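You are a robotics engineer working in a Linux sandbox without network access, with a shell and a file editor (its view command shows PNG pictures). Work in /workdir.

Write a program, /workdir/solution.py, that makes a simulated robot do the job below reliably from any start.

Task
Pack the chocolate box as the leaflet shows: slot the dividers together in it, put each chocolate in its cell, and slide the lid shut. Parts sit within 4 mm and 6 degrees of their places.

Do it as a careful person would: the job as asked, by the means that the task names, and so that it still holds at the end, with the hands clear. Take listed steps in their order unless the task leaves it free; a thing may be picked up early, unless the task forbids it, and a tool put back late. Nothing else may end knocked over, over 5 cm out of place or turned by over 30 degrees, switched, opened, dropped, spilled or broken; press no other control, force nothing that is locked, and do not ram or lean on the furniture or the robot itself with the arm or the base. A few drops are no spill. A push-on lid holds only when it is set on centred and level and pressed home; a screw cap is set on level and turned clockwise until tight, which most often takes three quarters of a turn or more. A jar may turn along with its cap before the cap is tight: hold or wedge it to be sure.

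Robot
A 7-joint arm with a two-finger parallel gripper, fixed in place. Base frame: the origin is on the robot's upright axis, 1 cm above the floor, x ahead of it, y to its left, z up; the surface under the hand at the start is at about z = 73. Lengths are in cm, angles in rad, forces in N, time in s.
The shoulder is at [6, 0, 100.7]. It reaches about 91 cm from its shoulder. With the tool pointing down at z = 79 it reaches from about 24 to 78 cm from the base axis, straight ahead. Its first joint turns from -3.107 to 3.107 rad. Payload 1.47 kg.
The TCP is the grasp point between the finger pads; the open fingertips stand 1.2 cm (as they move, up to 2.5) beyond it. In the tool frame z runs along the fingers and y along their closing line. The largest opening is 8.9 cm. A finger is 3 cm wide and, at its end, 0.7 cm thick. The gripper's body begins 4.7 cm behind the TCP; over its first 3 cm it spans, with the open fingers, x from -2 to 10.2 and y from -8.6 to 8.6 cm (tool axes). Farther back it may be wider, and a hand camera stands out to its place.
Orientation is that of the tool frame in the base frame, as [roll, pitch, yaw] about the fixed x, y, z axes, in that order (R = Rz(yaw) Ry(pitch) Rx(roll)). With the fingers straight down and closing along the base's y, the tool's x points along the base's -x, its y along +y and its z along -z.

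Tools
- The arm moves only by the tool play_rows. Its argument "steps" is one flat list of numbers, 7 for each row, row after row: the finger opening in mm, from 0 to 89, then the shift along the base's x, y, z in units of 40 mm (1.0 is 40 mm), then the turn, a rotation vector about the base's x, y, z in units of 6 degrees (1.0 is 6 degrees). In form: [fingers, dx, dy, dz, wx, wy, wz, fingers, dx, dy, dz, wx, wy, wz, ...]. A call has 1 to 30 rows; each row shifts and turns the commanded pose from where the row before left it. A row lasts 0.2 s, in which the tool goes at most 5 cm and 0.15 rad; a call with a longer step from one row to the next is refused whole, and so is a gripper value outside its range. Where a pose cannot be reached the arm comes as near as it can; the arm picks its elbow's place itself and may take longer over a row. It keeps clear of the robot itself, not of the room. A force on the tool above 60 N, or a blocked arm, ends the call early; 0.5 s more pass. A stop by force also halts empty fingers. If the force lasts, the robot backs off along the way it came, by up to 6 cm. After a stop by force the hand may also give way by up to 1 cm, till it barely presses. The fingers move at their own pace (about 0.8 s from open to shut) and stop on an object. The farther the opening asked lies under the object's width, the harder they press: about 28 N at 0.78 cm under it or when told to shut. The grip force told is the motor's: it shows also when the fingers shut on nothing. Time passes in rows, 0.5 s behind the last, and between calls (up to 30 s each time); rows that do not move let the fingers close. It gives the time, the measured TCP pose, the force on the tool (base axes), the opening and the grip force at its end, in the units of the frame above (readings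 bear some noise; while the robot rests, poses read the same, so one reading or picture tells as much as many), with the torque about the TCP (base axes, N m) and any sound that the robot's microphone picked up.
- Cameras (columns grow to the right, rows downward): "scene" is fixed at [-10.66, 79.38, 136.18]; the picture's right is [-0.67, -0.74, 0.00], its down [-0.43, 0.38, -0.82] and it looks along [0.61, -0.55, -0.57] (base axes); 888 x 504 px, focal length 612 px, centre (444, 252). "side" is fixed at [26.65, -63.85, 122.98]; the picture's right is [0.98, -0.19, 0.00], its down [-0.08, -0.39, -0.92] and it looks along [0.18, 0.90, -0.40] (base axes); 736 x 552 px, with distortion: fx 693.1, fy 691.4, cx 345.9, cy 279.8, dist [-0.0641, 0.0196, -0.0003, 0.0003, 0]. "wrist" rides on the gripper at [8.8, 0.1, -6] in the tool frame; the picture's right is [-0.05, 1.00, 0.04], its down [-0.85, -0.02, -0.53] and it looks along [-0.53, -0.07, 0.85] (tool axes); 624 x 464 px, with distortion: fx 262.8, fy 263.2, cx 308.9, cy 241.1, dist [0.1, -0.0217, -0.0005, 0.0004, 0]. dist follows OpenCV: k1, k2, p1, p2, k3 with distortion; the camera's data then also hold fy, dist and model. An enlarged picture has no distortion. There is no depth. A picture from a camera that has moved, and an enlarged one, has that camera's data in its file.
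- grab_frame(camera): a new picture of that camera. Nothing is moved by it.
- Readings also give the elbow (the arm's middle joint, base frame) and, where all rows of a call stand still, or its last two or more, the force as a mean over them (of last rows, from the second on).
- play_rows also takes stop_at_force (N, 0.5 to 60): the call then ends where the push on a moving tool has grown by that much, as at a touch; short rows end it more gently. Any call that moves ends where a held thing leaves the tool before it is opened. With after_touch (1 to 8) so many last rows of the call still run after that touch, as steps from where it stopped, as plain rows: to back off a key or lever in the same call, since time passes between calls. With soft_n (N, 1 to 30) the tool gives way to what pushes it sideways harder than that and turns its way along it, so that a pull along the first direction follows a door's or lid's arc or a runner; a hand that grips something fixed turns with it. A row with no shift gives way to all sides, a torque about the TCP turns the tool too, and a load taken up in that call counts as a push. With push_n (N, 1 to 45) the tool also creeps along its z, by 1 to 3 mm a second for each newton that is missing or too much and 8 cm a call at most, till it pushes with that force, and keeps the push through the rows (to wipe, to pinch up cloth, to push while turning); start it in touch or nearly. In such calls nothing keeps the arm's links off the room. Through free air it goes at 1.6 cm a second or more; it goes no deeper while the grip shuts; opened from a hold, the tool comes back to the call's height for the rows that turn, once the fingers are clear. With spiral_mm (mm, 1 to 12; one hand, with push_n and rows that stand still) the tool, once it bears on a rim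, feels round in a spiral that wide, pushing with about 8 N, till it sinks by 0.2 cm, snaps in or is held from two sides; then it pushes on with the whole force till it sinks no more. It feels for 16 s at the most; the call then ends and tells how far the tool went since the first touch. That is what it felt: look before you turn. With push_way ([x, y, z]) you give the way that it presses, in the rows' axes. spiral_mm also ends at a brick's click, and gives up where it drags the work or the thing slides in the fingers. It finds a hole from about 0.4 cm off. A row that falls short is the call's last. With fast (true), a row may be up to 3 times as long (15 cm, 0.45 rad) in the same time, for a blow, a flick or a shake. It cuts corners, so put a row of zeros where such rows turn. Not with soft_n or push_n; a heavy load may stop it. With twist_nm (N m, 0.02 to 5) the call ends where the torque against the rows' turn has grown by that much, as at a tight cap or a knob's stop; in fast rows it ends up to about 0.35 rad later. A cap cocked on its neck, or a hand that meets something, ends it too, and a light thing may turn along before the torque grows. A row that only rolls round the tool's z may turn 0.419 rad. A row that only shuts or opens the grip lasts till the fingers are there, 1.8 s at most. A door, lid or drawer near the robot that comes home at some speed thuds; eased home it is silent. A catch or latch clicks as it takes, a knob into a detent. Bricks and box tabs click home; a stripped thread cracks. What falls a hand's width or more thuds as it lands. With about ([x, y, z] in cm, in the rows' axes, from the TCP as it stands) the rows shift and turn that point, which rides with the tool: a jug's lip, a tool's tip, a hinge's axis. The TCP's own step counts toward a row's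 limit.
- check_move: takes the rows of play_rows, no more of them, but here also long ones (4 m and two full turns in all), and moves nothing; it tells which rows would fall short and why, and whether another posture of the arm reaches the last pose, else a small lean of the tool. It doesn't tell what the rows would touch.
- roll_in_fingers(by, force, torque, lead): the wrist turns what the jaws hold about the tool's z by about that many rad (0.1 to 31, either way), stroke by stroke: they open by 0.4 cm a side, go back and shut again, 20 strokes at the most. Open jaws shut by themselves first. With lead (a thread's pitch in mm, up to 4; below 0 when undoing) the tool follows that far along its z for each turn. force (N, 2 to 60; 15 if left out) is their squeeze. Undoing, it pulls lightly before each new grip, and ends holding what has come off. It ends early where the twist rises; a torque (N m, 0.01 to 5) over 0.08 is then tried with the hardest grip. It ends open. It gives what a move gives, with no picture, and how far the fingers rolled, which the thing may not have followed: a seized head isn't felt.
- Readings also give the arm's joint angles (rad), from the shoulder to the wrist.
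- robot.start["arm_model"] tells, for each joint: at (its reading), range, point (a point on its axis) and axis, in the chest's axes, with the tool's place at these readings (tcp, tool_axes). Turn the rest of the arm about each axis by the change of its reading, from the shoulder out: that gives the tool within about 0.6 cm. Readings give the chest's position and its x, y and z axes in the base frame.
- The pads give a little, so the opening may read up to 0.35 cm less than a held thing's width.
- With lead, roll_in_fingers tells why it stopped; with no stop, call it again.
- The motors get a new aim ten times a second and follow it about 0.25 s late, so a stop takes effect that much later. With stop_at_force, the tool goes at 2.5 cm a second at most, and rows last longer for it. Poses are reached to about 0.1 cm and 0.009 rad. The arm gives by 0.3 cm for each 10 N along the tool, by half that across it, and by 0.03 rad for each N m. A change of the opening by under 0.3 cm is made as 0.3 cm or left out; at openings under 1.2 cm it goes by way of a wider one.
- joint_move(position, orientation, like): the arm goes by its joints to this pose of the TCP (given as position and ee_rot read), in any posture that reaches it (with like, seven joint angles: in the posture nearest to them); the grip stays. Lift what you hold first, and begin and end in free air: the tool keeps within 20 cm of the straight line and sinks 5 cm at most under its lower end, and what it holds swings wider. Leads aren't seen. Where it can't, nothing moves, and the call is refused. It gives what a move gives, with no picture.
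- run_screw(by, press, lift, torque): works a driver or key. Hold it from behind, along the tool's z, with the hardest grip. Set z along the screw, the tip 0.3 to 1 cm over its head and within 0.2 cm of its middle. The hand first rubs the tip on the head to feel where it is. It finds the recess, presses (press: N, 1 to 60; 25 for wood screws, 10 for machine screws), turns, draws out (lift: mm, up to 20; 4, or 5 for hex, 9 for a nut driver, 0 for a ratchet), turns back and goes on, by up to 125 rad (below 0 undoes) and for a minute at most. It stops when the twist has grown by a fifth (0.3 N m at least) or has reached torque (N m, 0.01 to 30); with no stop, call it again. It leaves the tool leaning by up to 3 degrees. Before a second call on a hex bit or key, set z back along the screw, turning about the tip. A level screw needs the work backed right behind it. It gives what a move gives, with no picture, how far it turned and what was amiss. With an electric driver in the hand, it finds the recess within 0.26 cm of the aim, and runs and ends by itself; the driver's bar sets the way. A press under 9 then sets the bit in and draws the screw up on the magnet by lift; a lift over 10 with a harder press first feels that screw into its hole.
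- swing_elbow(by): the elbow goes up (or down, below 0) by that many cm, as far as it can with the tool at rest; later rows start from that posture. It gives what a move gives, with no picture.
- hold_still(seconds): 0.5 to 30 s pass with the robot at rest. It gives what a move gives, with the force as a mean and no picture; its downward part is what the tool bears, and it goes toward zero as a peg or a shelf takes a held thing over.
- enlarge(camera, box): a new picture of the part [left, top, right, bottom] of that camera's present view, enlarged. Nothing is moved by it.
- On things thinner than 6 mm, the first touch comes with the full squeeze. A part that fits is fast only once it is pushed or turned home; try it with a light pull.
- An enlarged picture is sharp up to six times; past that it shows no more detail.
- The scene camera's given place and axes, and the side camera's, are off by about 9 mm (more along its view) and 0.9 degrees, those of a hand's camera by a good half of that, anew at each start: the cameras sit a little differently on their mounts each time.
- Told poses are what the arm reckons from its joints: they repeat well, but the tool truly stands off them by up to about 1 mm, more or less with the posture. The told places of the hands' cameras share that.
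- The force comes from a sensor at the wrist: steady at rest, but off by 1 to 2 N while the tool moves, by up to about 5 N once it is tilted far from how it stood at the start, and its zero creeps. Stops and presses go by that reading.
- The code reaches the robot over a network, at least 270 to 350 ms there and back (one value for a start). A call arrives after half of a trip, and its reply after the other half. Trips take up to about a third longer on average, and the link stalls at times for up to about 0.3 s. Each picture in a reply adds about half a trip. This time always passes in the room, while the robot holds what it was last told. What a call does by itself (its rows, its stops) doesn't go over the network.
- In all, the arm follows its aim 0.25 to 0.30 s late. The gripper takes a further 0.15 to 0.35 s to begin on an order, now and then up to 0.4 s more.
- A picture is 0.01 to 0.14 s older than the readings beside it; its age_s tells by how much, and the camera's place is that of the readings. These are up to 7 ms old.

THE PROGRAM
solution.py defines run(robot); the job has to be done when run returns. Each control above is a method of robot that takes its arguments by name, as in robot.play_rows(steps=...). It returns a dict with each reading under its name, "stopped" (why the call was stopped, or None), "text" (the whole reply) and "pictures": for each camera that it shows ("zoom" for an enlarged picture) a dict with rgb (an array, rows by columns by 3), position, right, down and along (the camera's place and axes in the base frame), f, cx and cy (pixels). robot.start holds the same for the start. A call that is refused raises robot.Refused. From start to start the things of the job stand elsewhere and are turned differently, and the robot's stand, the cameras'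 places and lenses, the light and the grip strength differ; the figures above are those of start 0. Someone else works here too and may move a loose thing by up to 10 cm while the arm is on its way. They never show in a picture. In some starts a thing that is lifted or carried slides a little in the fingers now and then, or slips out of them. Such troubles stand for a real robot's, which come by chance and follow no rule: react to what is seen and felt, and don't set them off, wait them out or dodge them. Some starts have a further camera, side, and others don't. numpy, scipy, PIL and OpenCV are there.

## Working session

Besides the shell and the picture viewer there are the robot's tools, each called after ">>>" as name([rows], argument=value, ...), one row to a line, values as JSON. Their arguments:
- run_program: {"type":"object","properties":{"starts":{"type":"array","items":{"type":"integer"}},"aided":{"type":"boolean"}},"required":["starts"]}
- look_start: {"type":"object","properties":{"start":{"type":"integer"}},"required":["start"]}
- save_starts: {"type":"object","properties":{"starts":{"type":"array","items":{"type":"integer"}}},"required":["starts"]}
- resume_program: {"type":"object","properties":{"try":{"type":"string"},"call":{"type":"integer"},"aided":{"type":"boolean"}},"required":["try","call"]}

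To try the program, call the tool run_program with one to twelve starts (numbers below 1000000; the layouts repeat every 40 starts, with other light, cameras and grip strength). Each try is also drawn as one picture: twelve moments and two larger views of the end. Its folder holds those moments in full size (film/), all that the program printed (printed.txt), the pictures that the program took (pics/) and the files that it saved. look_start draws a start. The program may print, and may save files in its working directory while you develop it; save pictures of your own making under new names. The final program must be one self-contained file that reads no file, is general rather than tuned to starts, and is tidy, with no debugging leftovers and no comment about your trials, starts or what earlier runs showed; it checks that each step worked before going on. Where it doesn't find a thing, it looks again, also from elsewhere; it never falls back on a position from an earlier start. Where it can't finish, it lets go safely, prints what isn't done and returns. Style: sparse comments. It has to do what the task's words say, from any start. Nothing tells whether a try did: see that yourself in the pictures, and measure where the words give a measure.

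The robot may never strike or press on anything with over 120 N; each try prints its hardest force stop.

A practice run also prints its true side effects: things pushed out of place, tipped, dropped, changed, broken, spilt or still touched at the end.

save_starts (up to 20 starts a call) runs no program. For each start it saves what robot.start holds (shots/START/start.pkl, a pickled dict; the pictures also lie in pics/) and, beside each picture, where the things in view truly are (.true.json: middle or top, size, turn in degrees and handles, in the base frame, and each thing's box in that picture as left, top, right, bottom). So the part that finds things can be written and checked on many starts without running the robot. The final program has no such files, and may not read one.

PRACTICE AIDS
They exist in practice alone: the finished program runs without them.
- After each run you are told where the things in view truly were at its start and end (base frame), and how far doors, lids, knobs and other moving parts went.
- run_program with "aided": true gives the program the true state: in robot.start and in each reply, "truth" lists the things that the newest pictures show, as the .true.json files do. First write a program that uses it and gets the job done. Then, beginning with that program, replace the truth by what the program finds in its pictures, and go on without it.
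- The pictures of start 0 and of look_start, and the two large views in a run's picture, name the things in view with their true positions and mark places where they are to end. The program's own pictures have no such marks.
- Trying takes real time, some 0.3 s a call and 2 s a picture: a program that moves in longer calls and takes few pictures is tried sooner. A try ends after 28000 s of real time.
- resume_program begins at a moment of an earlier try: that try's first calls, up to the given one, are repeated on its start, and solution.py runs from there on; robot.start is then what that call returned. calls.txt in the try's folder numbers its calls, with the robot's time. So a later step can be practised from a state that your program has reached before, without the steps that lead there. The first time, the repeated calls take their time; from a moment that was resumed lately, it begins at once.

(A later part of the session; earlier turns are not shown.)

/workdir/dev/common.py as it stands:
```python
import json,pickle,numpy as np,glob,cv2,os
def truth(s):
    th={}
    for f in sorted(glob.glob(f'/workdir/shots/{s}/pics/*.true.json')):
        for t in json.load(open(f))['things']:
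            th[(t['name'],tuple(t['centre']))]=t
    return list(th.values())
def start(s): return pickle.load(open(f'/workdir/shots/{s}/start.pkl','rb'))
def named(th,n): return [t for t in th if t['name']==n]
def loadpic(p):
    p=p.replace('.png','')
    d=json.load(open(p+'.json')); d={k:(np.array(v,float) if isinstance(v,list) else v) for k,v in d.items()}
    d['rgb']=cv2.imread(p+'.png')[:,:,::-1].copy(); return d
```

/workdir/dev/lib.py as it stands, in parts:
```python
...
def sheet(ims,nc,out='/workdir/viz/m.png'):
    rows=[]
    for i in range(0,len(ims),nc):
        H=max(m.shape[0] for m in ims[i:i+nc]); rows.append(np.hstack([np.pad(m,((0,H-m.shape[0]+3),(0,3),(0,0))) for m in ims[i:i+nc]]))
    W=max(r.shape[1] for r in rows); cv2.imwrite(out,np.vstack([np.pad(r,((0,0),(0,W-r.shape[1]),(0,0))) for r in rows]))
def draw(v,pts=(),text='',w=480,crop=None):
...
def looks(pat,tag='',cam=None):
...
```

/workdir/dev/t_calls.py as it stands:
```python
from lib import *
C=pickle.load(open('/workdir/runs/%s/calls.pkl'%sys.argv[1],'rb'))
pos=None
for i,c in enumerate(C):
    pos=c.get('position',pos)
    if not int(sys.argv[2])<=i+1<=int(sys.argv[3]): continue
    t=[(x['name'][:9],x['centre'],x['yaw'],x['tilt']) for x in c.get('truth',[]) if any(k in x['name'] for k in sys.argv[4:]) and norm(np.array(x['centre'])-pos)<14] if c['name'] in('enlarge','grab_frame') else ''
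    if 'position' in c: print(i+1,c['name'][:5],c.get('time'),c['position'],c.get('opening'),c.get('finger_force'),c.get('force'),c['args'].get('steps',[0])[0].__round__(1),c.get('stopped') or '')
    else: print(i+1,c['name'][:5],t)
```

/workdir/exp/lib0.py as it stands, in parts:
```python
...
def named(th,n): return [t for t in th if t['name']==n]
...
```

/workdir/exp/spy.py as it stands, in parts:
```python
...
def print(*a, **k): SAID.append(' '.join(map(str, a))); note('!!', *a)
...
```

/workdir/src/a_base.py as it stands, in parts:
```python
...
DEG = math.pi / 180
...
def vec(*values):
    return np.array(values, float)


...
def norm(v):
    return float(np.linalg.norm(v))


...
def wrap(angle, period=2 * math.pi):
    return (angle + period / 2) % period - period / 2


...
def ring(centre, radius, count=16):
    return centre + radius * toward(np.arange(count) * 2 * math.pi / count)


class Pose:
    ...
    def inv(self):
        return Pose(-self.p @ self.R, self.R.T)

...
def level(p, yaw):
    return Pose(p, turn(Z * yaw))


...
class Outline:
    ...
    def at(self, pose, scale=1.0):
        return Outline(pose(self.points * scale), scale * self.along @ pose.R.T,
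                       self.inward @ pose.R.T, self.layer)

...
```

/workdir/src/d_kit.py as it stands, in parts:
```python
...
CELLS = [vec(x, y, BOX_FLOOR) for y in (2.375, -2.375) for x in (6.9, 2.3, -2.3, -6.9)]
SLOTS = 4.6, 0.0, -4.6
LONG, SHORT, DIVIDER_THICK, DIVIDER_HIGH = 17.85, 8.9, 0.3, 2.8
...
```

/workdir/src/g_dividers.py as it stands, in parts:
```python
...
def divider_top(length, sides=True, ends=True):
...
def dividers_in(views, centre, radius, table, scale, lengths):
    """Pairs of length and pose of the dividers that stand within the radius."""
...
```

>>> run_program(starts=[1,2,35,6,7,8,4,5], aided=true)

```text
start 1: the program ran to its end; ended at 639 s after 323 calls; force stops 0; side effects: none; picture: runs/022_start1/film.png
truly, at the start (base frame, cm): chocolate box middle [50.6, 44.2, 75.8], turned 20.0 degrees; long divider middle [23.2, 67.3, 75.4], turned 39.0 degrees; short divider middle [25.6, 62.1, 75.4], turned -157.0 degrees; short divider middle [27.5, 57.3, 75.4], turned -152.0 degrees; short divider middle [27.3, 53.5, 75.4], turned -161.0 degrees; dark chocolate truffle middle [65.3, 13.4, 75.3], turned 28.0 degrees; gold foil praline middle [61.7, 18.6, 75.5], turned 67.0 degrees; white chocolate praline middle [58.3, 10.8, 75.1], turned -162.0 degrees; red foil praline middle [56.9, 14.7, 75.2], turned 118.0 degrees; white chocolate praline middle [66.4, 9.1, 75.1], turned 108.0 degrees; red foil praline middle [56.8, 23.7, 75.2], turned -135.0 degrees; dark chocolate truffle middle [60.9, 4.6, 75.3], turned 105.0 degrees; gold foil praline middle [53.7, 17.7, 75.5], turned 60.0 degrees; sliding lid middle [73.5, 23.6, 75.7], turned 110.0 degrees; chocolate platter middle [60.0, 13.9, 73.8], turned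 -51.0 degrees
truly, at the end (base frame, cm): chocolate box middle [46.2, 50.8, 75.8], turned -50.0 degrees; long divider middle [46.2, 50.8, 75.3], turned -50.0 degrees; short divider middle [43.4, 54.2, 75.3], turned -140.0 degrees; short divider middle [46.3, 50.8, 75.3], turned -140.0 degrees; short divider middle [49.1, 47.4, 75.3], turned -140.0 degrees; dark chocolate truffle middle [43.7, 57.3, 75.2], turned 52.0 degrees; gold foil praline middle [46.7, 53.9, 75.4], turned 91.0 degrees; white chocolate praline middle [40.2, 54.4, 75.0], turned -140.0 degrees; red foil praline middle [43.1, 51.0, 75.1], turned -156.0 degrees; white chocolate praline middle [49.4, 50.5, 75.0], turned -169.0 degrees; red foil praline middle [52.1, 47.5, 75.1], turned -125.0 degrees; dark chocolate truffle middle [45.8, 47.6, 75.2], turned 149.0 degrees; gold foil praline middle [48.8, 44.2, 75.4], turned 113.0 degrees; sliding lid middle [46.5, 50.6, 78.0], turned -50.0 degrees; chocolate box leaflet middle [73.6, 60.3, 87.8], turned -42.0 degrees; divider block middle [26.3, 60.4, 74.2], turned -67.0 degrees
1 troubles; The box is packed and its lid is shut.

start 2: the program ran to its end; ended at 678 s after 368 calls; force stops 0; side effects: none; picture: runs/022_start2/film.png
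truly, at the start (base frame, cm): chocolate box middle [44.4, 42.0, 75.5], turned 24.0 degrees; long divider middle [35.5, 71.4, 75.1], turned 4.0 degrees; short divider middle [40.0, 64.3, 75.1], turned -174.0 degrees; short divider middle [38.9, 62.2, 75.1], turned -178.0 degrees; short divider middle [37.3, 56.6, 75.1], turned 179.0 degrees; dark chocolate truffle middle [52.8, 17.5, 75.0], turned -60.0 degrees; gold foil praline middle [63.6, 9.4, 75.1], turned -9.0 degrees; white chocolate praline middle [56.9, 22.1, 74.8], turned 16.0 degrees; red foil praline middle [68.8, 6.2, 74.8], turned -126.0 degrees; white chocolate praline middle [61.8, 21.5, 74.8], turned -133.0 degrees; red foil praline middle [69.2, 12.5, 74.8], turned -173.0 degrees; dark chocolate truffle middle [57.8, 16.2, 75.0], turned -103.0 degrees; gold foil praline middle [67.1, 17.9, 75.1], turned 147.0 degrees; sliding lid middle [76.9, 33.6, 74.9], turned -50.0 degrees; chocolate platter middle [62.4, 16.0, 73.4], turned -35.0 degrees
truly, at the end (base frame, cm): chocolate box middle [44.7, 42.3, 75.5], turned -36.0 degrees; long divider middle [44.7, 42.2, 75.0], turned -36.0 degrees; short divider middle [41.1, 44.9, 75.0], turned -126.0 degrees; short divider middle [44.7, 42.3, 75.0], turned -126.0 degrees; short divider middle [48.3, 39.6, 75.0], turned 54.0 degrees; dark chocolate truffle middle [45.2, 39.2, 74.9], turned 22.0 degrees; gold foil praline middle [48.8, 36.4, 75.1], turned 23.0 degrees; white chocolate praline middle [37.9, 44.4, 74.7], turned 44.0 degrees; red foil praline middle [41.5, 41.7, 74.8], turned -71.0 degrees; white chocolate praline middle [47.7, 42.9, 74.7], turned -81.0 degrees; red foil praline middle [51.4, 40.2, 74.8], turned -125.0 degrees; dark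 chocolate truffle middle [40.6, 48.2, 74.9], turned -53.0 degrees; gold foil praline middle [44.2, 45.5, 75.1], turned -168.0 degrees; sliding lid middle [45.0, 42.1, 77.8], turned -36.0 degrees; chocolate platter middle [62.4, 16.0, 73.4], turned -35.0 degrees; lid rest middle [71.8, 31.3, 73.7], turned -84.0 degrees
1 troubles; The box is packed and its lid is shut.

start 35: the program ran to its end; ended at 480 s after 242 calls; force stops 0; side effects: none; picture: runs/022_start35/film.png
truly, at the start (base frame, cm): chocolate box middle [45.7, 31.6, 76.0], turned 38.0 degrees; long divider middle [41.5, 57.8, 75.6], turned -5.0 degrees; short divider middle [43.2, 50.6, 75.7], turned 163.0 degrees; short divider middle [43.9, 48.2, 75.7], turned 168.0 degrees; short divider middle [43.8, 45.8, 75.7], turned 166.0 degrees; dark chocolate truffle middle [43.2, 10.1, 75.6], turned 141.0 degrees; gold foil praline middle [46.6, -1.7, 75.7], turned -100.0 degrees; white chocolate praline middle [43.2, 3.4, 75.4], turned 159.0 degrees; red foil praline middle [49.2, 7.5, 75.5], turned -47.0 degrees; white chocolate praline middle [45.1, -11.7, 75.4], turned -123.0 degrees; red foil praline middle [51.4, 1.7, 75.5], turned 166.0 degrees; dark chocolate truffle middle [50.5, -8.5, 75.6], turned 60.0 degrees; gold foil praline middle [50.6, -2.6, 75.7], turned -9.0 degrees; sliding lid middle [79.3, 3.9, 75.7], turned 48.0 degrees; divider block middle [44.3, 50.0, 74.5], turned -102.0 degrees
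truly, at the end (base frame, cm): chocolate box middle [43.7, 27.7, 76.0], turned 98.0 degrees; long divider middle [43.7, 27.7, 75.6], turned -82.0 degrees; short divider middle [43.8, 27.7, 75.6], turned -172.0 degrees; short divider middle [44.4, 23.4, 75.6], turned -172.0 degrees; short divider middle [43.1, 32.1, 75.6], turned 8.0 degrees; dark chocolate truffle middle [43.3, 21.9, 77.6], turned 142.0 degrees; gold foil praline middle [42.1, 25.1, 75.6], turned -95.0 degrees; white chocolate praline middle [43.2, 3.4, 75.4], turned 159.0 degrees; red foil praline middle [40.5, 33.9, 75.3], turned -57.0 degrees; white chocolate praline middle [41.4, 29.4, 75.2], turned -100.0 degrees; red foil praline middle [51.4, 1.7, 75.5], turned 166.0 degrees; dark chocolate truffle middle [42.4, 20.8, 75.5], turned 75.0 degrees; gold foil praline middle [50.6, -2.6, 75.7], turned -9.0 degrees; sliding lid middle [79.3, 3.9, 75.7], turned 48.0 degrees; chocolate platter middle [48.4, 0.0, 74.1], turned -83.0 degrees; divider block middle [44.3, 50.0, 74.5], turned -102.0 degrees
0 troubles; Not done from this step on. Chocolate 4 (dark): it did not work after several attempts.

start 6: the program ran to its end; ended at 635 s after 325 calls; force stops 0; side effects: none; picture: runs/022_start6/film.png
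truly, at the start (base frame, cm): chocolate box middle [55.9, 27.8, 77.3], turned -60.0 degrees; long divider middle [45.0, 59.7, 77.0], turned 24.0 degrees; short divider middle [43.4, 57.0, 77.0], turned -152.0 degrees; short divider middle [45.2, 53.7, 77.0], turned -152.0 degrees; short divider middle [46.9, 50.4, 77.0], turned -152.0 degrees; dark chocolate truffle middle [64.3, 9.9, 76.9], turned 101.0 degrees; gold foil praline middle [70.6, 6.5, 77.0], turned 114.0 degrees; white chocolate praline middle [71.7, 12.6, 76.6], turned -16.0 degrees; red foil praline middle [67.6, -6.8, 76.7], turned -136.0 degrees; white chocolate praline middle [66.3, 5.1, 76.6], turned 100.0 degrees; red foil praline middle [74.1, -2.5, 76.7], turned -87.0 degrees; dark chocolate truffle middle [65.7, 0.8, 76.9], turned -53.0 degrees; gold foil praline middle [73.3, 2.6, 77.0], turned -45.0 degrees; sliding lid middle [85.0, 13.0, 77.3], turned 96.0 degrees; chocolate platter middle [69.4, 3.6, 75.3], turned -77.0 degrees
truly, at the end (base frame, cm): chocolate box middle [56.0, 28.4, 77.3], turned -60.0 degrees; long divider middle [56.0, 28.4, 76.9], turned -60.0 degrees; short divider middle [56.0, 28.4, 76.9], turned -150.0 degrees; short divider middle [58.3, 24.5, 76.9], turned -150.0 degrees; short divider middle [53.8, 32.3, 76.9], turned -150.0 degrees; dark chocolate truffle middle [54.7, 35.4, 76.8], turned 143.0 degrees; gold foil praline middle [57.5, 21.4, 76.9], turned 143.0 degrees; white chocolate praline middle [59.2, 27.6, 76.5], turned -4.0 degrees; red foil praline middle [61.4, 23.7, 76.6], turned -107.0 degrees; white chocolate praline middle [50.6, 33.3, 76.5], turned 133.0 degrees; red foil praline middle [53.0, 29.1, 76.6], turned -58.0 degrees;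 dark chocolate truffle middle [55.1, 25.4, 76.8], turned -79.0 degrees; gold foil praline middle [56.9, 31.6, 76.9], turned 15.0 degrees; sliding lid middle [56.2, 28.1, 79.6], turned -60.0 degrees; chocolate platter middle [65.9, 2.2, 75.3], turned -68.0 degrees; lid rest middle [84.0, 11.5, 75.6], turned -80.0 degrees
0 troubles; The box is packed and its lid is shut.

start 7: the program ran to its end; ended at 676 s after 329 calls; force stops 0; side effects: none; picture: runs/022_start7/film.png
truly, at the start (base frame, cm): chocolate box middle [33.1, 52.5, 75.2], turned -150.0 degrees; long divider middle [11.3, 72.4, 74.9], turned 38.0 degrees; short divider middle [12.9, 70.4, 74.9], turned -135.0 degrees; short divider middle [13.8, 68.1, 74.9], turned -137.0 degrees; short divider middle [14.1, 65.2, 74.9], turned -135.0 degrees; dark chocolate truffle middle [56.4, 26.3, 74.8], turned 144.0 degrees; gold foil praline middle [53.2, 22.1, 75.0], turned -108.0 degrees; white chocolate praline middle [55.9, 17.9, 74.6], turned 63.0 degrees; red foil praline middle [60.3, 17.2, 74.7], turned -81.0 degrees; white chocolate praline middle [47.7, 31.8, 74.6], turned 146.0 degrees; red foil praline middle [58.8, 23.2, 74.7], turned -118.0 degrees; dark chocolate truffle middle [52.8, 34.1, 74.8], turned 47.0 degrees; gold foil praline middle [63.9, 19.4, 75.0], turned -66.0 degrees; sliding lid middle [70.0, 41.0, 74.9], turned -39.0 degrees; chocolate platter middle [57.0, 24.3, 73.3], turned -53.0 degrees; divider block middle [12.6, 69.4, 73.8], turned -47.0 degrees
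truly, at the end (base frame, cm): chocolate box middle [35.3, 53.8, 75.2], turned -150.0 degrees; long divider middle [35.3, 53.8, 74.8], turned 30.0 degrees; short divider middle [39.0, 55.9, 74.8], turned -60.0 degrees; short divider middle [35.3, 53.7, 74.8], turned 120.0 degrees; short divider middle [31.6, 51.6, 74.8], turned -60.0 degrees; dark chocolate truffle middle [32.4, 54.6, 74.7], turned 128.0 degrees; gold foil praline middle [28.6, 52.5, 74.9], turned 25.0 degrees; white chocolate praline middle [39.7, 59.1, 74.5], turned -20.0 degrees; red foil praline middle [30.9, 48.6, 74.6], turned -160.0 degrees; white chocolate praline middle [34.6, 50.9, 74.5], turned 50.0 degrees; red foil praline middle [36.1, 56.9, 74.6], turned 156.0 degrees; dark chocolate truffle middle [42.1, 55.1, 74.7], turned -45.0 degrees; gold foil praline middle [38.3, 52.8, 74.9], turned -135.0 degrees; sliding lid middle [35.0, 53.6, 77.4], turned -150.0 degrees; divider block middle [12.6, 69.4, 73.8], turned -47.0 degrees; chocolate platter middle [57.0, 24.3, 73.3], turned -53.0 degrees
0 troubles; The box is packed and its lid is shut.

start 8: the program ran to its end; ended at 622 s after 320 calls; force stops 0; side effects: none; picture: runs/022_start8/film.png
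truly, at the start (base frame, cm): chocolate box middle [24.9, 54.3, 76.7], turned 21.0 degrees; long divider middle [-2.5, 70.1, 76.3], turned 47.0 degrees; short divider middle [-1.5, 68.2, 76.3], turned -136.0 degrees; short divider middle [0.1, 66.4, 76.3], turned -136.0 degrees; short divider middle [4.3, 61.2, 76.3], turned -133.0 degrees; dark chocolate truffle middle [37.3, 29.9, 76.2], turned 104.0 degrees; gold foil praline middle [49.4, 23.8, 76.4], turned -28.0 degrees; white chocolate praline middle [41.5, 26.5, 76.0], turned 149.0 degrees; red foil praline middle [54.4, 19.2, 76.1], turned -111.0 degrees; white chocolate praline middle [56.6, 22.8, 76.0], turned -174.0 degrees; red foil praline middle [46.5, 30.8, 76.1], turned 107.0 degrees; dark chocolate truffle middle [42.2, 36.8, 76.2], turned 8.0 degrees; gold foil praline middle [53.4, 26.9, 76.4], turned 84.0 degrees; sliding lid middle [59.6, 47.0, 76.5], turned -75.0 degrees; divider block middle [-0.2, 66.9, 75.1], turned -46.0 degrees
truly, at the end (base frame, cm): chocolate box middle [24.3, 54.8, 76.7], turned -19.0 degrees; long divider middle [24.3, 54.8, 76.2], turned -19.0 degrees; short divider middle [20.1, 56.1, 76.2], turned -108.0 degrees; short divider middle [24.2, 54.7, 76.2], turned -108.0 degrees; short divider middle [28.5, 53.3, 76.2], turned -109.0 degrees; dark chocolate truffle middle [25.4, 51.9, 76.1], turned 130.0 degrees; gold foil praline middle [23.0, 57.7, 76.3], turned 12.0 degrees; white chocolate praline middle [27.1, 56.2, 75.9], turned -170.0 degrees; red foil praline middle [21.4, 53.2, 76.0], turned -74.0 degrees; white chocolate praline middle [17.2, 54.6, 75.9], turned -134.0 degrees; red foil praline middle [31.4, 54.8, 76.0], turned 145.0 degrees; dark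 chocolate truffle middle [18.7, 59.0, 76.1], turned 39.0 degrees; gold foil praline middle [29.9, 50.5, 76.3], turned 173.0 degrees; sliding lid middle [24.6, 54.6, 78.9], turned -19.0 degrees; chocolate box leaflet middle [32.8, 76.9, 87.9], turned -31.0 degrees; lid rest middle [55.6, 48.2, 75.0], turned -52.0 degrees
0 troubles; The box is packed and its lid is shut.

start 4: the program ran to its end; ended at 610 s after 323 calls; force stops 0; side effects: none; picture: runs/022_start4/film.png
truly, at the start (base frame, cm): chocolate box middle [39.6, 49.0, 75.5], turned 54.0 degrees; long divider middle [7.6, 60.8, 75.1], turned 40.0 degrees; short divider middle [10.3, 57.9, 75.1], turned -145.0 degrees; short divider middle [11.2, 54.7, 75.1], turned -145.0 degrees; short divider middle [13.6, 53.2, 75.1], turned 37.0 degrees; dark chocolate truffle middle [41.0, 29.4, 75.0], turned -73.0 degrees; gold foil praline middle [47.9, 34.2, 75.2], turned 20.0 degrees; white chocolate praline middle [45.2, 25.8, 74.8], turned -52.0 degrees; red foil praline middle [53.9, 16.3, 74.9], turned -115.0 degrees; white chocolate praline middle [59.9, 22.5, 74.8], turned 52.0 degrees; red foil praline middle [51.1, 31.7, 74.9], turned 104.0 degrees; dark chocolate truffle middle [50.7, 22.0, 75.0], turned 138.0 degrees; gold foil praline middle [55.5, 23.0, 75.2], turned 146.0 degrees; sliding lid middle [65.0, 33.2, 75.1], turned 34.0 degrees; chocolate platter middle [50.9, 25.1, 73.4], turned -45.0 degrees; lid rest middle [64.2, 35.8, 73.8], turned -30.0 degrees
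truly, at the end (base frame, cm): chocolate box middle [39.1, 49.7, 75.5], turned -36.0 degrees; long divider middle [39.1, 49.7, 75.0], turned -36.0 degrees; short divider middle [35.4, 52.4, 75.0], turned -126.0 degrees; short divider middle [42.9, 47.0, 75.0], turned -126.0 degrees; short divider middle [39.1, 49.7, 75.0], turned 54.0 degrees; dark chocolate truffle middle [39.6, 46.5, 74.9], turned -62.0 degrees; gold foil praline middle [43.3, 43.5, 75.1], turned 92.0 degrees; white chocolate praline middle [42.2, 50.2, 74.7], turned -25.0 degrees; red foil praline middle [46.0, 47.6, 74.8], turned -76.0 degrees; white chocolate praline middle [32.0, 51.8, 74.7], turned 77.0 degrees; red foil praline middle [35.9, 49.2, 74.8], turned 125.0 degrees; dark chocolate truffle middle [34.7, 55.7, 74.9], turned 163.0 degrees; gold foil praline middle [38.7, 53.0, 75.1], turned -173.0 degrees; sliding lid middle [39.4, 49.5, 77.8], turned -36.0 degrees; chocolate platter middle [50.9, 25.1, 73.4], turned -45.0 degrees; lid rest middle [64.3, 35.8, 73.8], turned -30.0 degrees
0 troubles; The box is packed and its lid is shut.

start 5: the program ran to its end; ended at 642 s after 336 calls; force stops 0; side effects: none; picture: runs/022_start5/film.png
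truly, at the start (base frame, cm): chocolate box middle [25.0, 50.2, 76.4], turned 126.0 degrees; long divider middle [5.9, 72.4, 75.4], turned 55.0 degrees; short divider middle [13.6, 70.2, 76.0], turned -118.0 degrees; short divider middle [15.9, 69.1, 76.0], turned -118.0 degrees; short divider middle [17.9, 68.2, 76.0], turned -121.0 degrees; dark chocolate truffle middle [47.9, 9.5, 75.9], turned -1.0 degrees; gold foil praline middle [45.5, 21.9, 76.1], turned 88.0 degrees; white chocolate praline middle [39.7, 15.4, 75.7], turned -105.0 degrees; red foil praline middle [36.6, 18.2, 75.8], turned 4.0 degrees; white chocolate praline middle [44.4, 14.4, 75.7], turned -101.0 degrees; red foil praline middle [52.7, 14.2, 75.8], turned 20.0 degrees; dark chocolate truffle middle [38.7, 27.0, 75.9], turned -174.0 degrees; gold foil praline middle [49.1, 16.9, 76.1], turned 95.0 degrees; sliding lid middle [52.4, 36.6, 76.2], turned -48.0 degrees; chocolate platter middle [44.8, 17.2, 74.4], turned -37.0 degrees
truly, at the end (base frame, cm): chocolate box middle [26.2, 49.9, 76.4], turned 147.0 degrees; long divider middle [26.2, 49.9, 75.9], turned 147.0 degrees; short divider middle [22.4, 52.4, 75.9], turned -123.0 degrees; short divider middle [29.9, 47.4, 75.9], turned -123.0 degrees; short divider middle [26.2, 49.9, 75.9], turned -123.0 degrees; dark chocolate truffle middle [30.5, 44.3, 75.8], turned 41.0 degrees; gold foil praline middle [26.9, 46.8, 76.0], turned 117.0 degrees; white chocolate praline middle [33.0, 48.1, 75.6], turned -80.0 degrees; red foil praline middle [29.3, 50.6, 75.7], turned 75.0 degrees; white chocolate praline middle [22.9, 49.2, 75.6], turned -57.0 degrees; red foil praline middle [19.0, 51.9, 75.7], turned 93.0 degrees; dark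 chocolate truffle middle [25.6, 53.3, 75.8], turned -159.0 degrees; gold foil praline middle [21.8, 55.7, 76.0], turned 136.0 degrees; sliding lid middle [25.9, 50.1, 78.7], turned 147.0 degrees; divider block middle [14.2, 70.0, 74.8], turned -28.0 degrees; chocolate box leaflet middle [40.6, 74.5, 88.3], turned -34.0 degrees
0 troubles; The box is packed and its lid is shut.
```

```bash
cd /workdir; ls runs/022_start1 runs/022_start1/film | tr '\n' ' '; cat > dev/judge.py <<'E'
from lib import *
def judge(th,kinds):
    b=named(th,'chocolate box')
    if not b: return 'no box'
    b=b[0]; s=max(b['size'])/19.6; box=level(vec(*b['centre'])-2.35*s*Z,b['yaw']*DEG); inv=box.inv(); out=[]
    def err(name,p,yaw=None):
        c=[(norm(inv(vec(*t['centre']))-p),max(t['tilt'],0 if yaw is None else abs(wrap((t['yaw']-b['yaw']-yaw)*DEG,math.pi))/DEG)) for t in th if t['name'].startswith(name)]
        return min(c,default=(99,99))
    d=[err('long',s*vec(0,0,1.9),0)]+[err('short',s*vec(x,0,1.9),90) for x in SLOTS]
    H=dict(dark=1.3,gold=1.47,white=1.1,red=1.17)
    c=[err(k,s*(cell+H[k]*Z)) for k,cell in zip(kinds,CELLS)]
    l=[err('sliding',s*vec(.325,0,4.72),0)]
    m=[np.max(x,0) for x in (d,c,l)]
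    return ('OK  ' if all(a<.4 and t<=6 for a,t in m) else 'BAD ')+' '.join('%s %.2f/%d'%(n,*v) for n,v in zip(('div','choc','lid'),m))
if __name__=='__main__':
  for d in sorted(glob.glob('/workdir/runs/%s*'%sys.argv[1])):
    C=pickle.load(open(d+'/calls.pkl','rb')); K=pickle.load(open(d+'/looks.pkl','rb'))
    th=C[K[-1]['call']-1].get('truth') if K else None
    print(d.split('/')[-1],judge(th,K[-1]['kinds']) if th and K[-1]['kinds'] else '')
    N=[x.strip() for x in open(d+'/notes.txt') if ('!!' in x or 'searched' in x or ' blocked [' in x or 'dragged' in x) and 'is packed' not in x]
    for x in N[:int(sys.argv[2]) if len(sys.argv)>2 else 5]: print('    ',x[:130])
E
cd dev; python judge.py 022; grep -n "Chocolate 4" ../runs/022_start35/notes.txt; grep -h "shoved\|lid at" ../runs/022_start{1,2,7}/notes.txt | cut -c1-50 | paste - - - 
```

```text
runs/022_start1: calls.pkl calls.txt film film.png looks.pkl notes.txt pics printed.txt solution.py  runs/022_start1/film: 00_0s.png 01_29s.png 02_57s.png 03_95s.png 04_122s.png 05_158s.png 06_202s.png 07_252s.png 08_313s.png 09_435s.png 10_540s.png 11_639s.png 022_start1 OK  div 0.12/0 choc 0.35/0 lid 0.14/0
     #27 !! Making room for the lid: the box is no longer where it was.
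     #34 box searched 1.00 [7.14 -1.00 -0.011]
022_start2 OK  div 0.12/0 choc 0.19/0 lid 0.05/0
     #99 blocked [-0.02 0.009 4.08]
     #126 blocked [0.05 0.04 4.14]
     #129 blocked [-0.03 -0.06 4.12]
     #133 blocked [-0.008 0.02 4.14]
     #138 blocked [0.02 -0.019 4.11]
022_start35 BAD div 0.10/1 choc 9.90/32 lid 43.11/50
     #242 !! Not done from this step on. Chocolate 4 (dark): it did not work after several attempts.
022_start4 OK  div 0.11/0 choc 0.26/0 lid 0.07/0
     #265 !! unwind [3.06 -1.29 -1.59 1.75 -1.30 1.50 0.80]
022_start5 OK  div 0.11/0 choc 0.38/0 lid 0.05/0
022_start6 OK  div 0.08/0 choc 0.20/0 lid 0.06/0
     #2 !! unwind [2.32 -1.74 -0.42 1.92 -1.47 2.65 -3.06]
     #38 blocked [0.08 0.014 3.64]
     #42 blocked [-0.02 -0.05 4.00]
     #46 blocked [-0.012 0.06 3.77]
     #50 blocked [0.09 -0.03 3.77]
022_start7 OK  div 0.10/0 choc 0.17/0 lid 0.06/0
     #297 !! lid blocked 0.16 -0.11
022_start8 OK  div 0.16/0 choc 0.26/0 lid 0.13/0
70:#216 Chocolate 4 (dark) 0.57 False [0.61 -0.85 0.000]
77:#238 Chocolate 4 (dark) 0.61 True [0.54 -0.60 0.000]
79:#240 Chocolate 4 (dark) 0.89 True [0.44 -0.32 0.000]
81:#242 Chocolate 4 (dark) 0.64 True [0.55 -0.61 0.000]
82:#242 !! Not done from this step on. Chocolate 4 (dark): it did not work after several attempts.
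#305 shoved 0.90 [-0.005 -0.05 0.000]	#308 shoved 0.93 [-0.011 -0.03 0.000]	#311 shoved 0.90 [-0.005 0.019 0.000]
#315 lid at 1.00 10.10	#323 lid at 1.00 0.03	#350 shoved 0.83 [-0.19 0.004 0.000]
#353 shoved 0.94 [-0.009 0.008 0.000]	#356 shoved 0.92 [-0.001 0.005 0.000]	#360 lid at 0.91 10.38
#368 lid at 0.62 -0.06	#297 shoved 0.89 [-1.61 -0.011 0.000]	#300 shoved 0.94 [0.005 0.004 0.000]
#311 shoved 0.94 [-0.08 -0.06 -0.000]	#314 shoved 0.94 [-0.011 0.03 0.000]	#317 shoved 0.88 [-0.10 0.015 0.000]
#321 lid at 1.00 9.53	#329 lid at 0.50 0.11	
```

```bash
cd /workdir/dev; sed -n '/^#85 /,/^#160 /p' ../runs/022_start2/notes.txt | grep -v " box " | head -36; echo; sed -n 2,16p ../runs/022_start6/notes.txt| grep -v " box "; sed -n 64,70p ../runs/022_start35/notes.txt; cat > /tmp/a.py <<'E'
from lib import *
ims=[]
for r,tag,a,b in (('022_start35','',208,216),('022_start2','Divider.insert',120,132),('022_start6','Divider.insert',30,41),('022_start7','Lid.done',325,330)):
  for l in looks(r,tag):
    if a<=l.call<=b: ims.append(draw(l.view,text='%s %d'%(l.run,l.call),w=420))
sheet(ims,3)
E
PYTHONPATH=$PYTHONPATH:. python /tmp/a.py
```

```text
#21 calibration 0.95 19.22 [55.85 27.91 75.02] -59.62 [-0.08 -0.18 0.18]
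#27 dividers 4
#27 grip [-2.26 0.000 1.84] 0.000 0
#29 hover 1.00
#32 took 0.29 0.29 25.00 [0.012 -0.07 -0.03]
#36 in hand 0.91 [0.11 -0.03 -0.24] [-0.000 -0.001 0.002]
#38 gap [0.08 0.014 3.64] [-0.10 -0.40 0.80]
#38 blocked [0.08 0.014 3.64]
#40 in hand 1.00 [-0.017 0.03 -0.07] [0.000 0.002 0.001]
#42 gap [-0.02 -0.05 4.00] [0.000 0.20 -0.10]
#42 blocked [-0.02 -0.05 4.00]
#44 in hand 1.00 [0.03 -0.009 0.011] [-0.000 0.000 -0.000]
#201 sweets 5
#203 hover 1.00 [-0.005 -0.06 0.000] 0.000
#206 took 2.56 2.66 6.60 [-0.017 -0.03 0.014]
#209 box 0.92 [0.03 -0.011 0.015]
#212 drop [-0.019 -0.07 0.05] None 6.60
#216 box 1.00 [0.018 0.05 0.06]
#216 Chocolate 4 (dark) 0.57 False [0.61 -0.85 0.000]
```

View /workdir/viz/m.png

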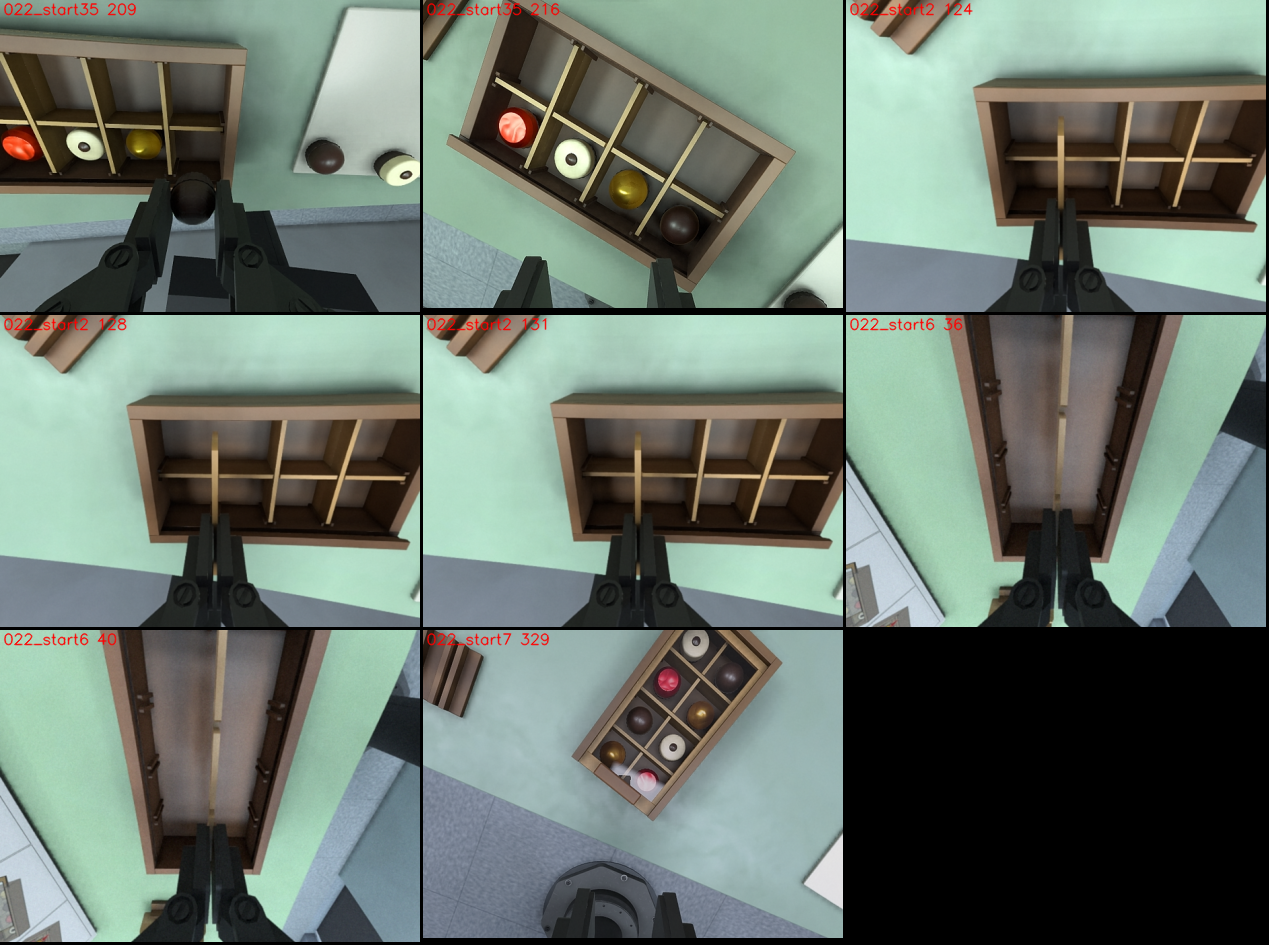

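```bash
cd /workdir/dev; python t_calls.py 022_start2 122 134 ; python t_calls.py 022_start6 36 55 long box| cut -c1-200; python - <<'E'
import pickle
C=pickle.load(open('/workdir/runs/022_start2/calls.pkl','rb'))
print(C[125]['text'][:500]); print(C[125]['args']); print(C[124]['joint angles'],C[125]['joint angles'],C[124]['ee_rot'],C[125]['ee_rot'])
E
grep "Chocolate . (.*True" ../runs/022_start{1,5}/notes.txt | cut -d/ -f3- | cut -c1-90
```

```text
122 play_ 251.2 [39.24, 42.79, 83.58] 0.28 25.0 [0.2, -0.3, -0.4] 0.0 
123 play_ 252.5 [39.24, 42.75, 82.33] 0.28 25.1 [0.0, 0.0, -0.4] 0.0 
124 grab_ []
125 play_ 254.5 [39.52, 42.98, 82.36] 0.28 24.8 [0.2, -0.2, -0.6] 0.0 
126 play_ 255.9 [39.49, 42.99, 81.89] 0.28 25.2 [0.4, 0.0, 0.0] 0.0 stopped in row 3: the force on the tool changed by as much as was asked; the commanded pose now lies on the row's line, as far along as the tool got
127 play_ 257.1 [39.47, 42.94, 82.3] 0.28 24.9 [0.5, -0.3, -0.7] 0.0 
128 grab_ []
129 play_ 259.1 [39.46, 42.92, 81.88] 0.28 25.3 [0.1, -0.6, 0.0] 0.0 stopped in row 3: the force on the tool changed by as much as was asked; the commanded pose now lies on the row's line, as far along as the tool got
130 play_ 260.3 [39.49, 43.0, 82.35] 0.28 25.3 [0.1, 0.1, -0.4] 0.0 
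131 grab_ []
132 play_ 262.3 [39.57, 43.25, 82.23] 0.28 25.4 [-0.1, -0.5, -0.4] 0.0 
133 play_ 263.7 [39.57, 43.26, 81.85] 0.28 24.5 [0.2, 0.0, 0.3] 0.0 stopped in row 3: the force on the tool changed by as much as was asked; the commanded pose now lies on the row's line, as far along as the tool got
134 play_ 265.0 [39.5, 43.03, 82.24] 0.28 25.4 [0.1, -0.2, -0.3] 0.0 
36 grab_ [('chocolate', [55.9, 27.8, 77.3], -60.0, 0), ('long divi', [55.8, 28.0, 81.0], -60.0, 5)]
37 play_ 85.3 [54.57, 29.94, 84.92] 0.29 25.5 [0.5, 0.2, -0.5] 0.0 
38 play_ 87.0 [54.68, 29.95, 83.96] 0.29 24.8 [-0.1, -0.4, 0.8] 0.0 stopped in row 3: the force on the tool changed by as much as was asked; the commanded pose now lies on the row's line, as far along
39 play_ 88.4 [54.51, 29.89, 84.97] 0.29 25.4 [0.0, 0.1, -0.5] 0.0 
40 grab_ [('chocolate', [55.9, 27.8, 77.3], -60.0, 0), ('long divi', [55.6, 28.0, 81.3], -60.0, 5)]
41 play_ 90.6 [54.99, 29.36, 84.96] 0.29 24.4 [0.4, -0.1, -0.6] 0.0 
42 play_ 92.1 [54.92, 29.26, 84.39] 0.29 24.8 [0.0, 0.2, -0.1] 0.0 stopped in row 3: the force on the tool changed by as much as was asked; the commanded pose now lies on the row's line, as far along 
43 play_ 93.5 [54.95, 29.39, 84.99] 0.29 24.8 [0.4, -0.2, -0.3] 0.0 
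44 grab_ [('chocolate', [55.9, 27.8, 77.3], -60.0, 0), ('long divi', [56.0, 27.5, 81.3], -60.0, 5)]
45 play_ 95.7 [55.08, 29.26, 84.98] 0.29 24.4 [0.2, 0.1, -0.2] 0.0 
46 play_ 97.4 [55.06, 29.37, 84.13] 0.32 25.0 [0.3, -0.1, -0.4] 0.0 stopped in row 3: the force on the tool changed by as much as was asked; the commanded pose now lies on the row's line, as far along
47 play_ 98.8 [54.91, 29.32, 84.94] 0.32 25.1 [0.5, -0.1, -0.4] 0.0 
48 grab_ [('chocolate', [55.9, 27.8, 77.3], -60.0, 0), ('long divi', [55.9, 27.4, 81.3], -60.0, 5)]
49 play_ 100.9 [54.85, 29.34, 84.97] 0.32 25.1 [-0.4, -0.2, -0.4] 0.0 
50 play_ 102.6 [54.91, 29.32, 84.11] 0.32 25.1 [0.4, -0.7, 0.2] 0.0 stopped in row 3: the force on the tool changed by as much as was asked; the commanded pose now lies on the row's line, as far along
51 play_ 103.9 [54.85, 29.29, 85.05] 0.32 25.6 [0.4, 0.2, -0.3] 0.0 
52 grab_ [('chocolate', [55.9, 27.8, 77.3], -60.0, 0), ('long divi', [55.9, 27.4, 81.4], -60.0, 5)]
53 play_ 106.1 [54.98, 29.55, 84.95] 0.32 24.8 [0.3, 0.1, -0.3] 0.0 
54 play_ 107.6 [54.99, 29.64, 83.42] 0.32 25.2 [-0.1, -0.1, -0.2] 0.0 
55 play_ 109.2 [55.01, 29.62, 83.6] 0.32 24.7 [0.0, 0.2, -0.4] 0.0 
time: 255.9
position: [39.49, 42.99, 81.89]
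ee_rot: [-3.138, -0.082, 0.953]
force: [0.4, 0.0, 0.0]
torque: [-0.01, 0.04, 0.02]
opening: 0.28
finger_force: 25.2
joint angles: [1.002, 0.391, -0.099, 2.007, 0.075, 0.665, -0.099]
elbow: [15.1, 13.18, 125.8]
joints allow a turn about the tool's z of: [3.84, -3.665]
chest position: [0.01, 0.0, 100.71]
chest axes: [[1.0, 0.0, 0.0], [0.0, 1.0, 0.0], [0.0, 0.0, 1.0]]
stopped in row 3: the force on the tool changed by as much as was asked; the commanded p
{'steps': [0.0, -0.006550123666210439, -0.002526695945679336, -0.12472014652355767, -0.0012398155695545162, -0.018599662598763833, 0.011813245941109657, 0.0, -0.006550123666210439, -0.0025266959456811122, -0.12472014652355767, -0.0012398155695543375, -0.018599662598763902, 0.011813245941109033, 0.0, -0.006550123666210439, -0.002526695945679336, -0.12472014652355767, -0.0012398155695544993, -0.01859966259876381, 0.01181324594110939], 'stop_at_force': 5.0}
[1.002, 0.387, -0.101, 1.997, 0.079, 0.686, -0.099] [1.002, 0.391, -0.099, 2.007, 0.075, 0.665, -0.099] [-3.133, -0.077, 0.949] [-3.138, -0.082, 0.953]
022_start1/notes.txt:#150 Chocolate 1 (red) 1.00 True [-0.34 0.04 0.000]
022_start1/notes.txt:#169 Chocolate 2 (white) 1.00 True [0.07 -0.06 0.000]
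022_start1/notes.txt:#187 Chocolate 3 (gold) 1.00 True [0.12 0.07 0.000]
022_start1/notes.txt:#207 Chocolate 4 (dark) 1.00 True [0.04 0.007 0.000]
022_start1/notes.txt:#227 Chocolate 5 (gold) 1.00 True [0.02 0.003 0.000]
022_start1/notes.txt:#245 Chocolate 6 (dark) 1.00 True [-0.05 -0.11 0.000]
022_start1/notes.txt:#263 Chocolate 7 (red) 1.00 True [0.02 0.08 0.000]
022_start1/notes.txt:#280 Chocolate 8 (white) 1.00 True [-0.06 0.007 0.000]
022_start5/notes.txt:#147 Chocolate 1 (red) 1.00 True [0.29 0.04 0.000]
022_start5/notes.txt:#167 Chocolate 2 (white) 1.00 True [0.05 0.13 0.000]
022_start5/notes.txt:#186 Chocolate 3 (gold) 1.00 True [-0.17 -0.11 0.000]
022_start5/notes.txt:#205 Chocolate 4 (dark) 1.00 True [-0.05 0.06 0.000]
022_start5/notes.txt:#227 Chocolate 5 (gold) 1.00 True [0.05 -0.07 0.000]
022_start5/notes.txt:#246 Chocolate 6 (dark) 1.00 True [-0.03 -0.14 0.000]
022_start5/notes.txt:#270 Chocolate 7 (red) 1.00 True [0.02 0.03 0.000]
022_start5/notes.txt:#290 Chocolate 8 (white) 1.00 True [0.03 0.11 0.000]
```

```bash
cd /workdir/dev; cat > /tmp/a.py <<'E'
from lib import *
ims=[]
for r,a,b,ln in (('022_start6',22,28,LONG),('022_start2',108,116,SHORT)):
    Ls=[l for l in looks(r,'DividerStock.find') if a<=l.call<=b]; l=Ls[-1]
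    T=[t for t in l.truth if t['name'].endswith('divider')]; print([(t['centre'],t['yaw'],t['tilt']) for t in T],l.table)
    T=[t for t in T if norm(vec(*t['centre'])-l.box.p)>10]
    c=np.mean([t['centre'] for t in T],0)
    F=dividers_in([x.view for x in Ls],c,16,l.table,l.scale,[ln,SHORT,SHORT,SHORT])
    for s,p in F: print(s,p.p-1.4*l.scale*Z,p.yaw/DEG,p.x[2]/DEG,p.y[2]/DEG)
    ims+=[draw(x.view,[divider_top(s).at(p,l.scale).points for s,p in F],w=420,crop=ring(c,11)) for x in Ls]
    for x in looks(r,'Divider.insert'):
        if b<x.call<b+14: print(x.call,x.tool.tilt/DEG,[(x.box.inv()(vec(*t['centre'])),t['yaw'],t['tilt']) for t in x.truth if t['name'].endswith('divider') and t['centre'][2]>x.table+4])
sheet(ims,3)
E
PYTHONPATH=$PYTHONPATH:. python /tmp/a.py; grep -A7 "^#11[0-9] grip" ../runs/022_start2/notes.txt
```

```text
[([45.0, 59.7, 77.0], 24.0, 0), ([43.4, 57.0, 77.0], -152.0, 0), ([45.2, 53.7, 77.0], -152.0, 0), ([46.9, 50.4, 77.0], -152.0, 0)] 75.02122697096198
17.85 [44.997 59.805 77.006] 24.073317025114452 0.07471025984741064 0.00010658407045713051
8.9 [43.411 57.105 77.007] 27.718003001147718 0.6192782149839651 1.0272392390647235e-05
8.9 [45.168 53.792 76.982] 27.74522394040227 0.4694855619992871 -0.00038491030243162843
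8.9 [46.917 50.47  76.964] 27.84177241049642 0.526743291839119 -0.001047322610743551
36 0.7605503072708559 [(array([-0.102,  0.021,  5.979]), -60.0, 5)]
40 0.2466816667750989 [(array([-0.202, -0.141,  6.272]), -60.0, 5)]
[([44.3, 42.1, 75.0], -36.0, 0), ([40.0, 64.3, 75.1], -174.0, 0), ([44.3, 42.1, 75.0], -125.0, 0), ([48.0, 39.5, 75.0], 54.0, 0)] 73.13834651320914
8.9 [39.996 64.349 75.135] 5.929420502370679 -0.07213310072871068 -0.00015323119285534206
124 4.98556588876027 [(array([-4.57 , -0.676,  6.438]), -125.0, 0)]
128 4.702750960011 [(array([-4.492, -0.439,  6.341]), -125.0, 0)]
#112 grip [-2.35 0.000 1.33] 5.00 0
#114 hover 0.69
#120 took 0.28 0.29 25.00 [-0.04 0.05 0.09]
#124 box 1.00 [0.000 0.05 -0.003]
#124 in hand 0.91 [-0.20 0.08 0.04] [0.000 -0.002 0.001]
#126 gap [0.05 0.04 4.14] [0.40 0.000 0.000]
#126 blocked [0.05 0.04 4.14]
#128 box 1.00 [0.03 0.02 0.04]
```

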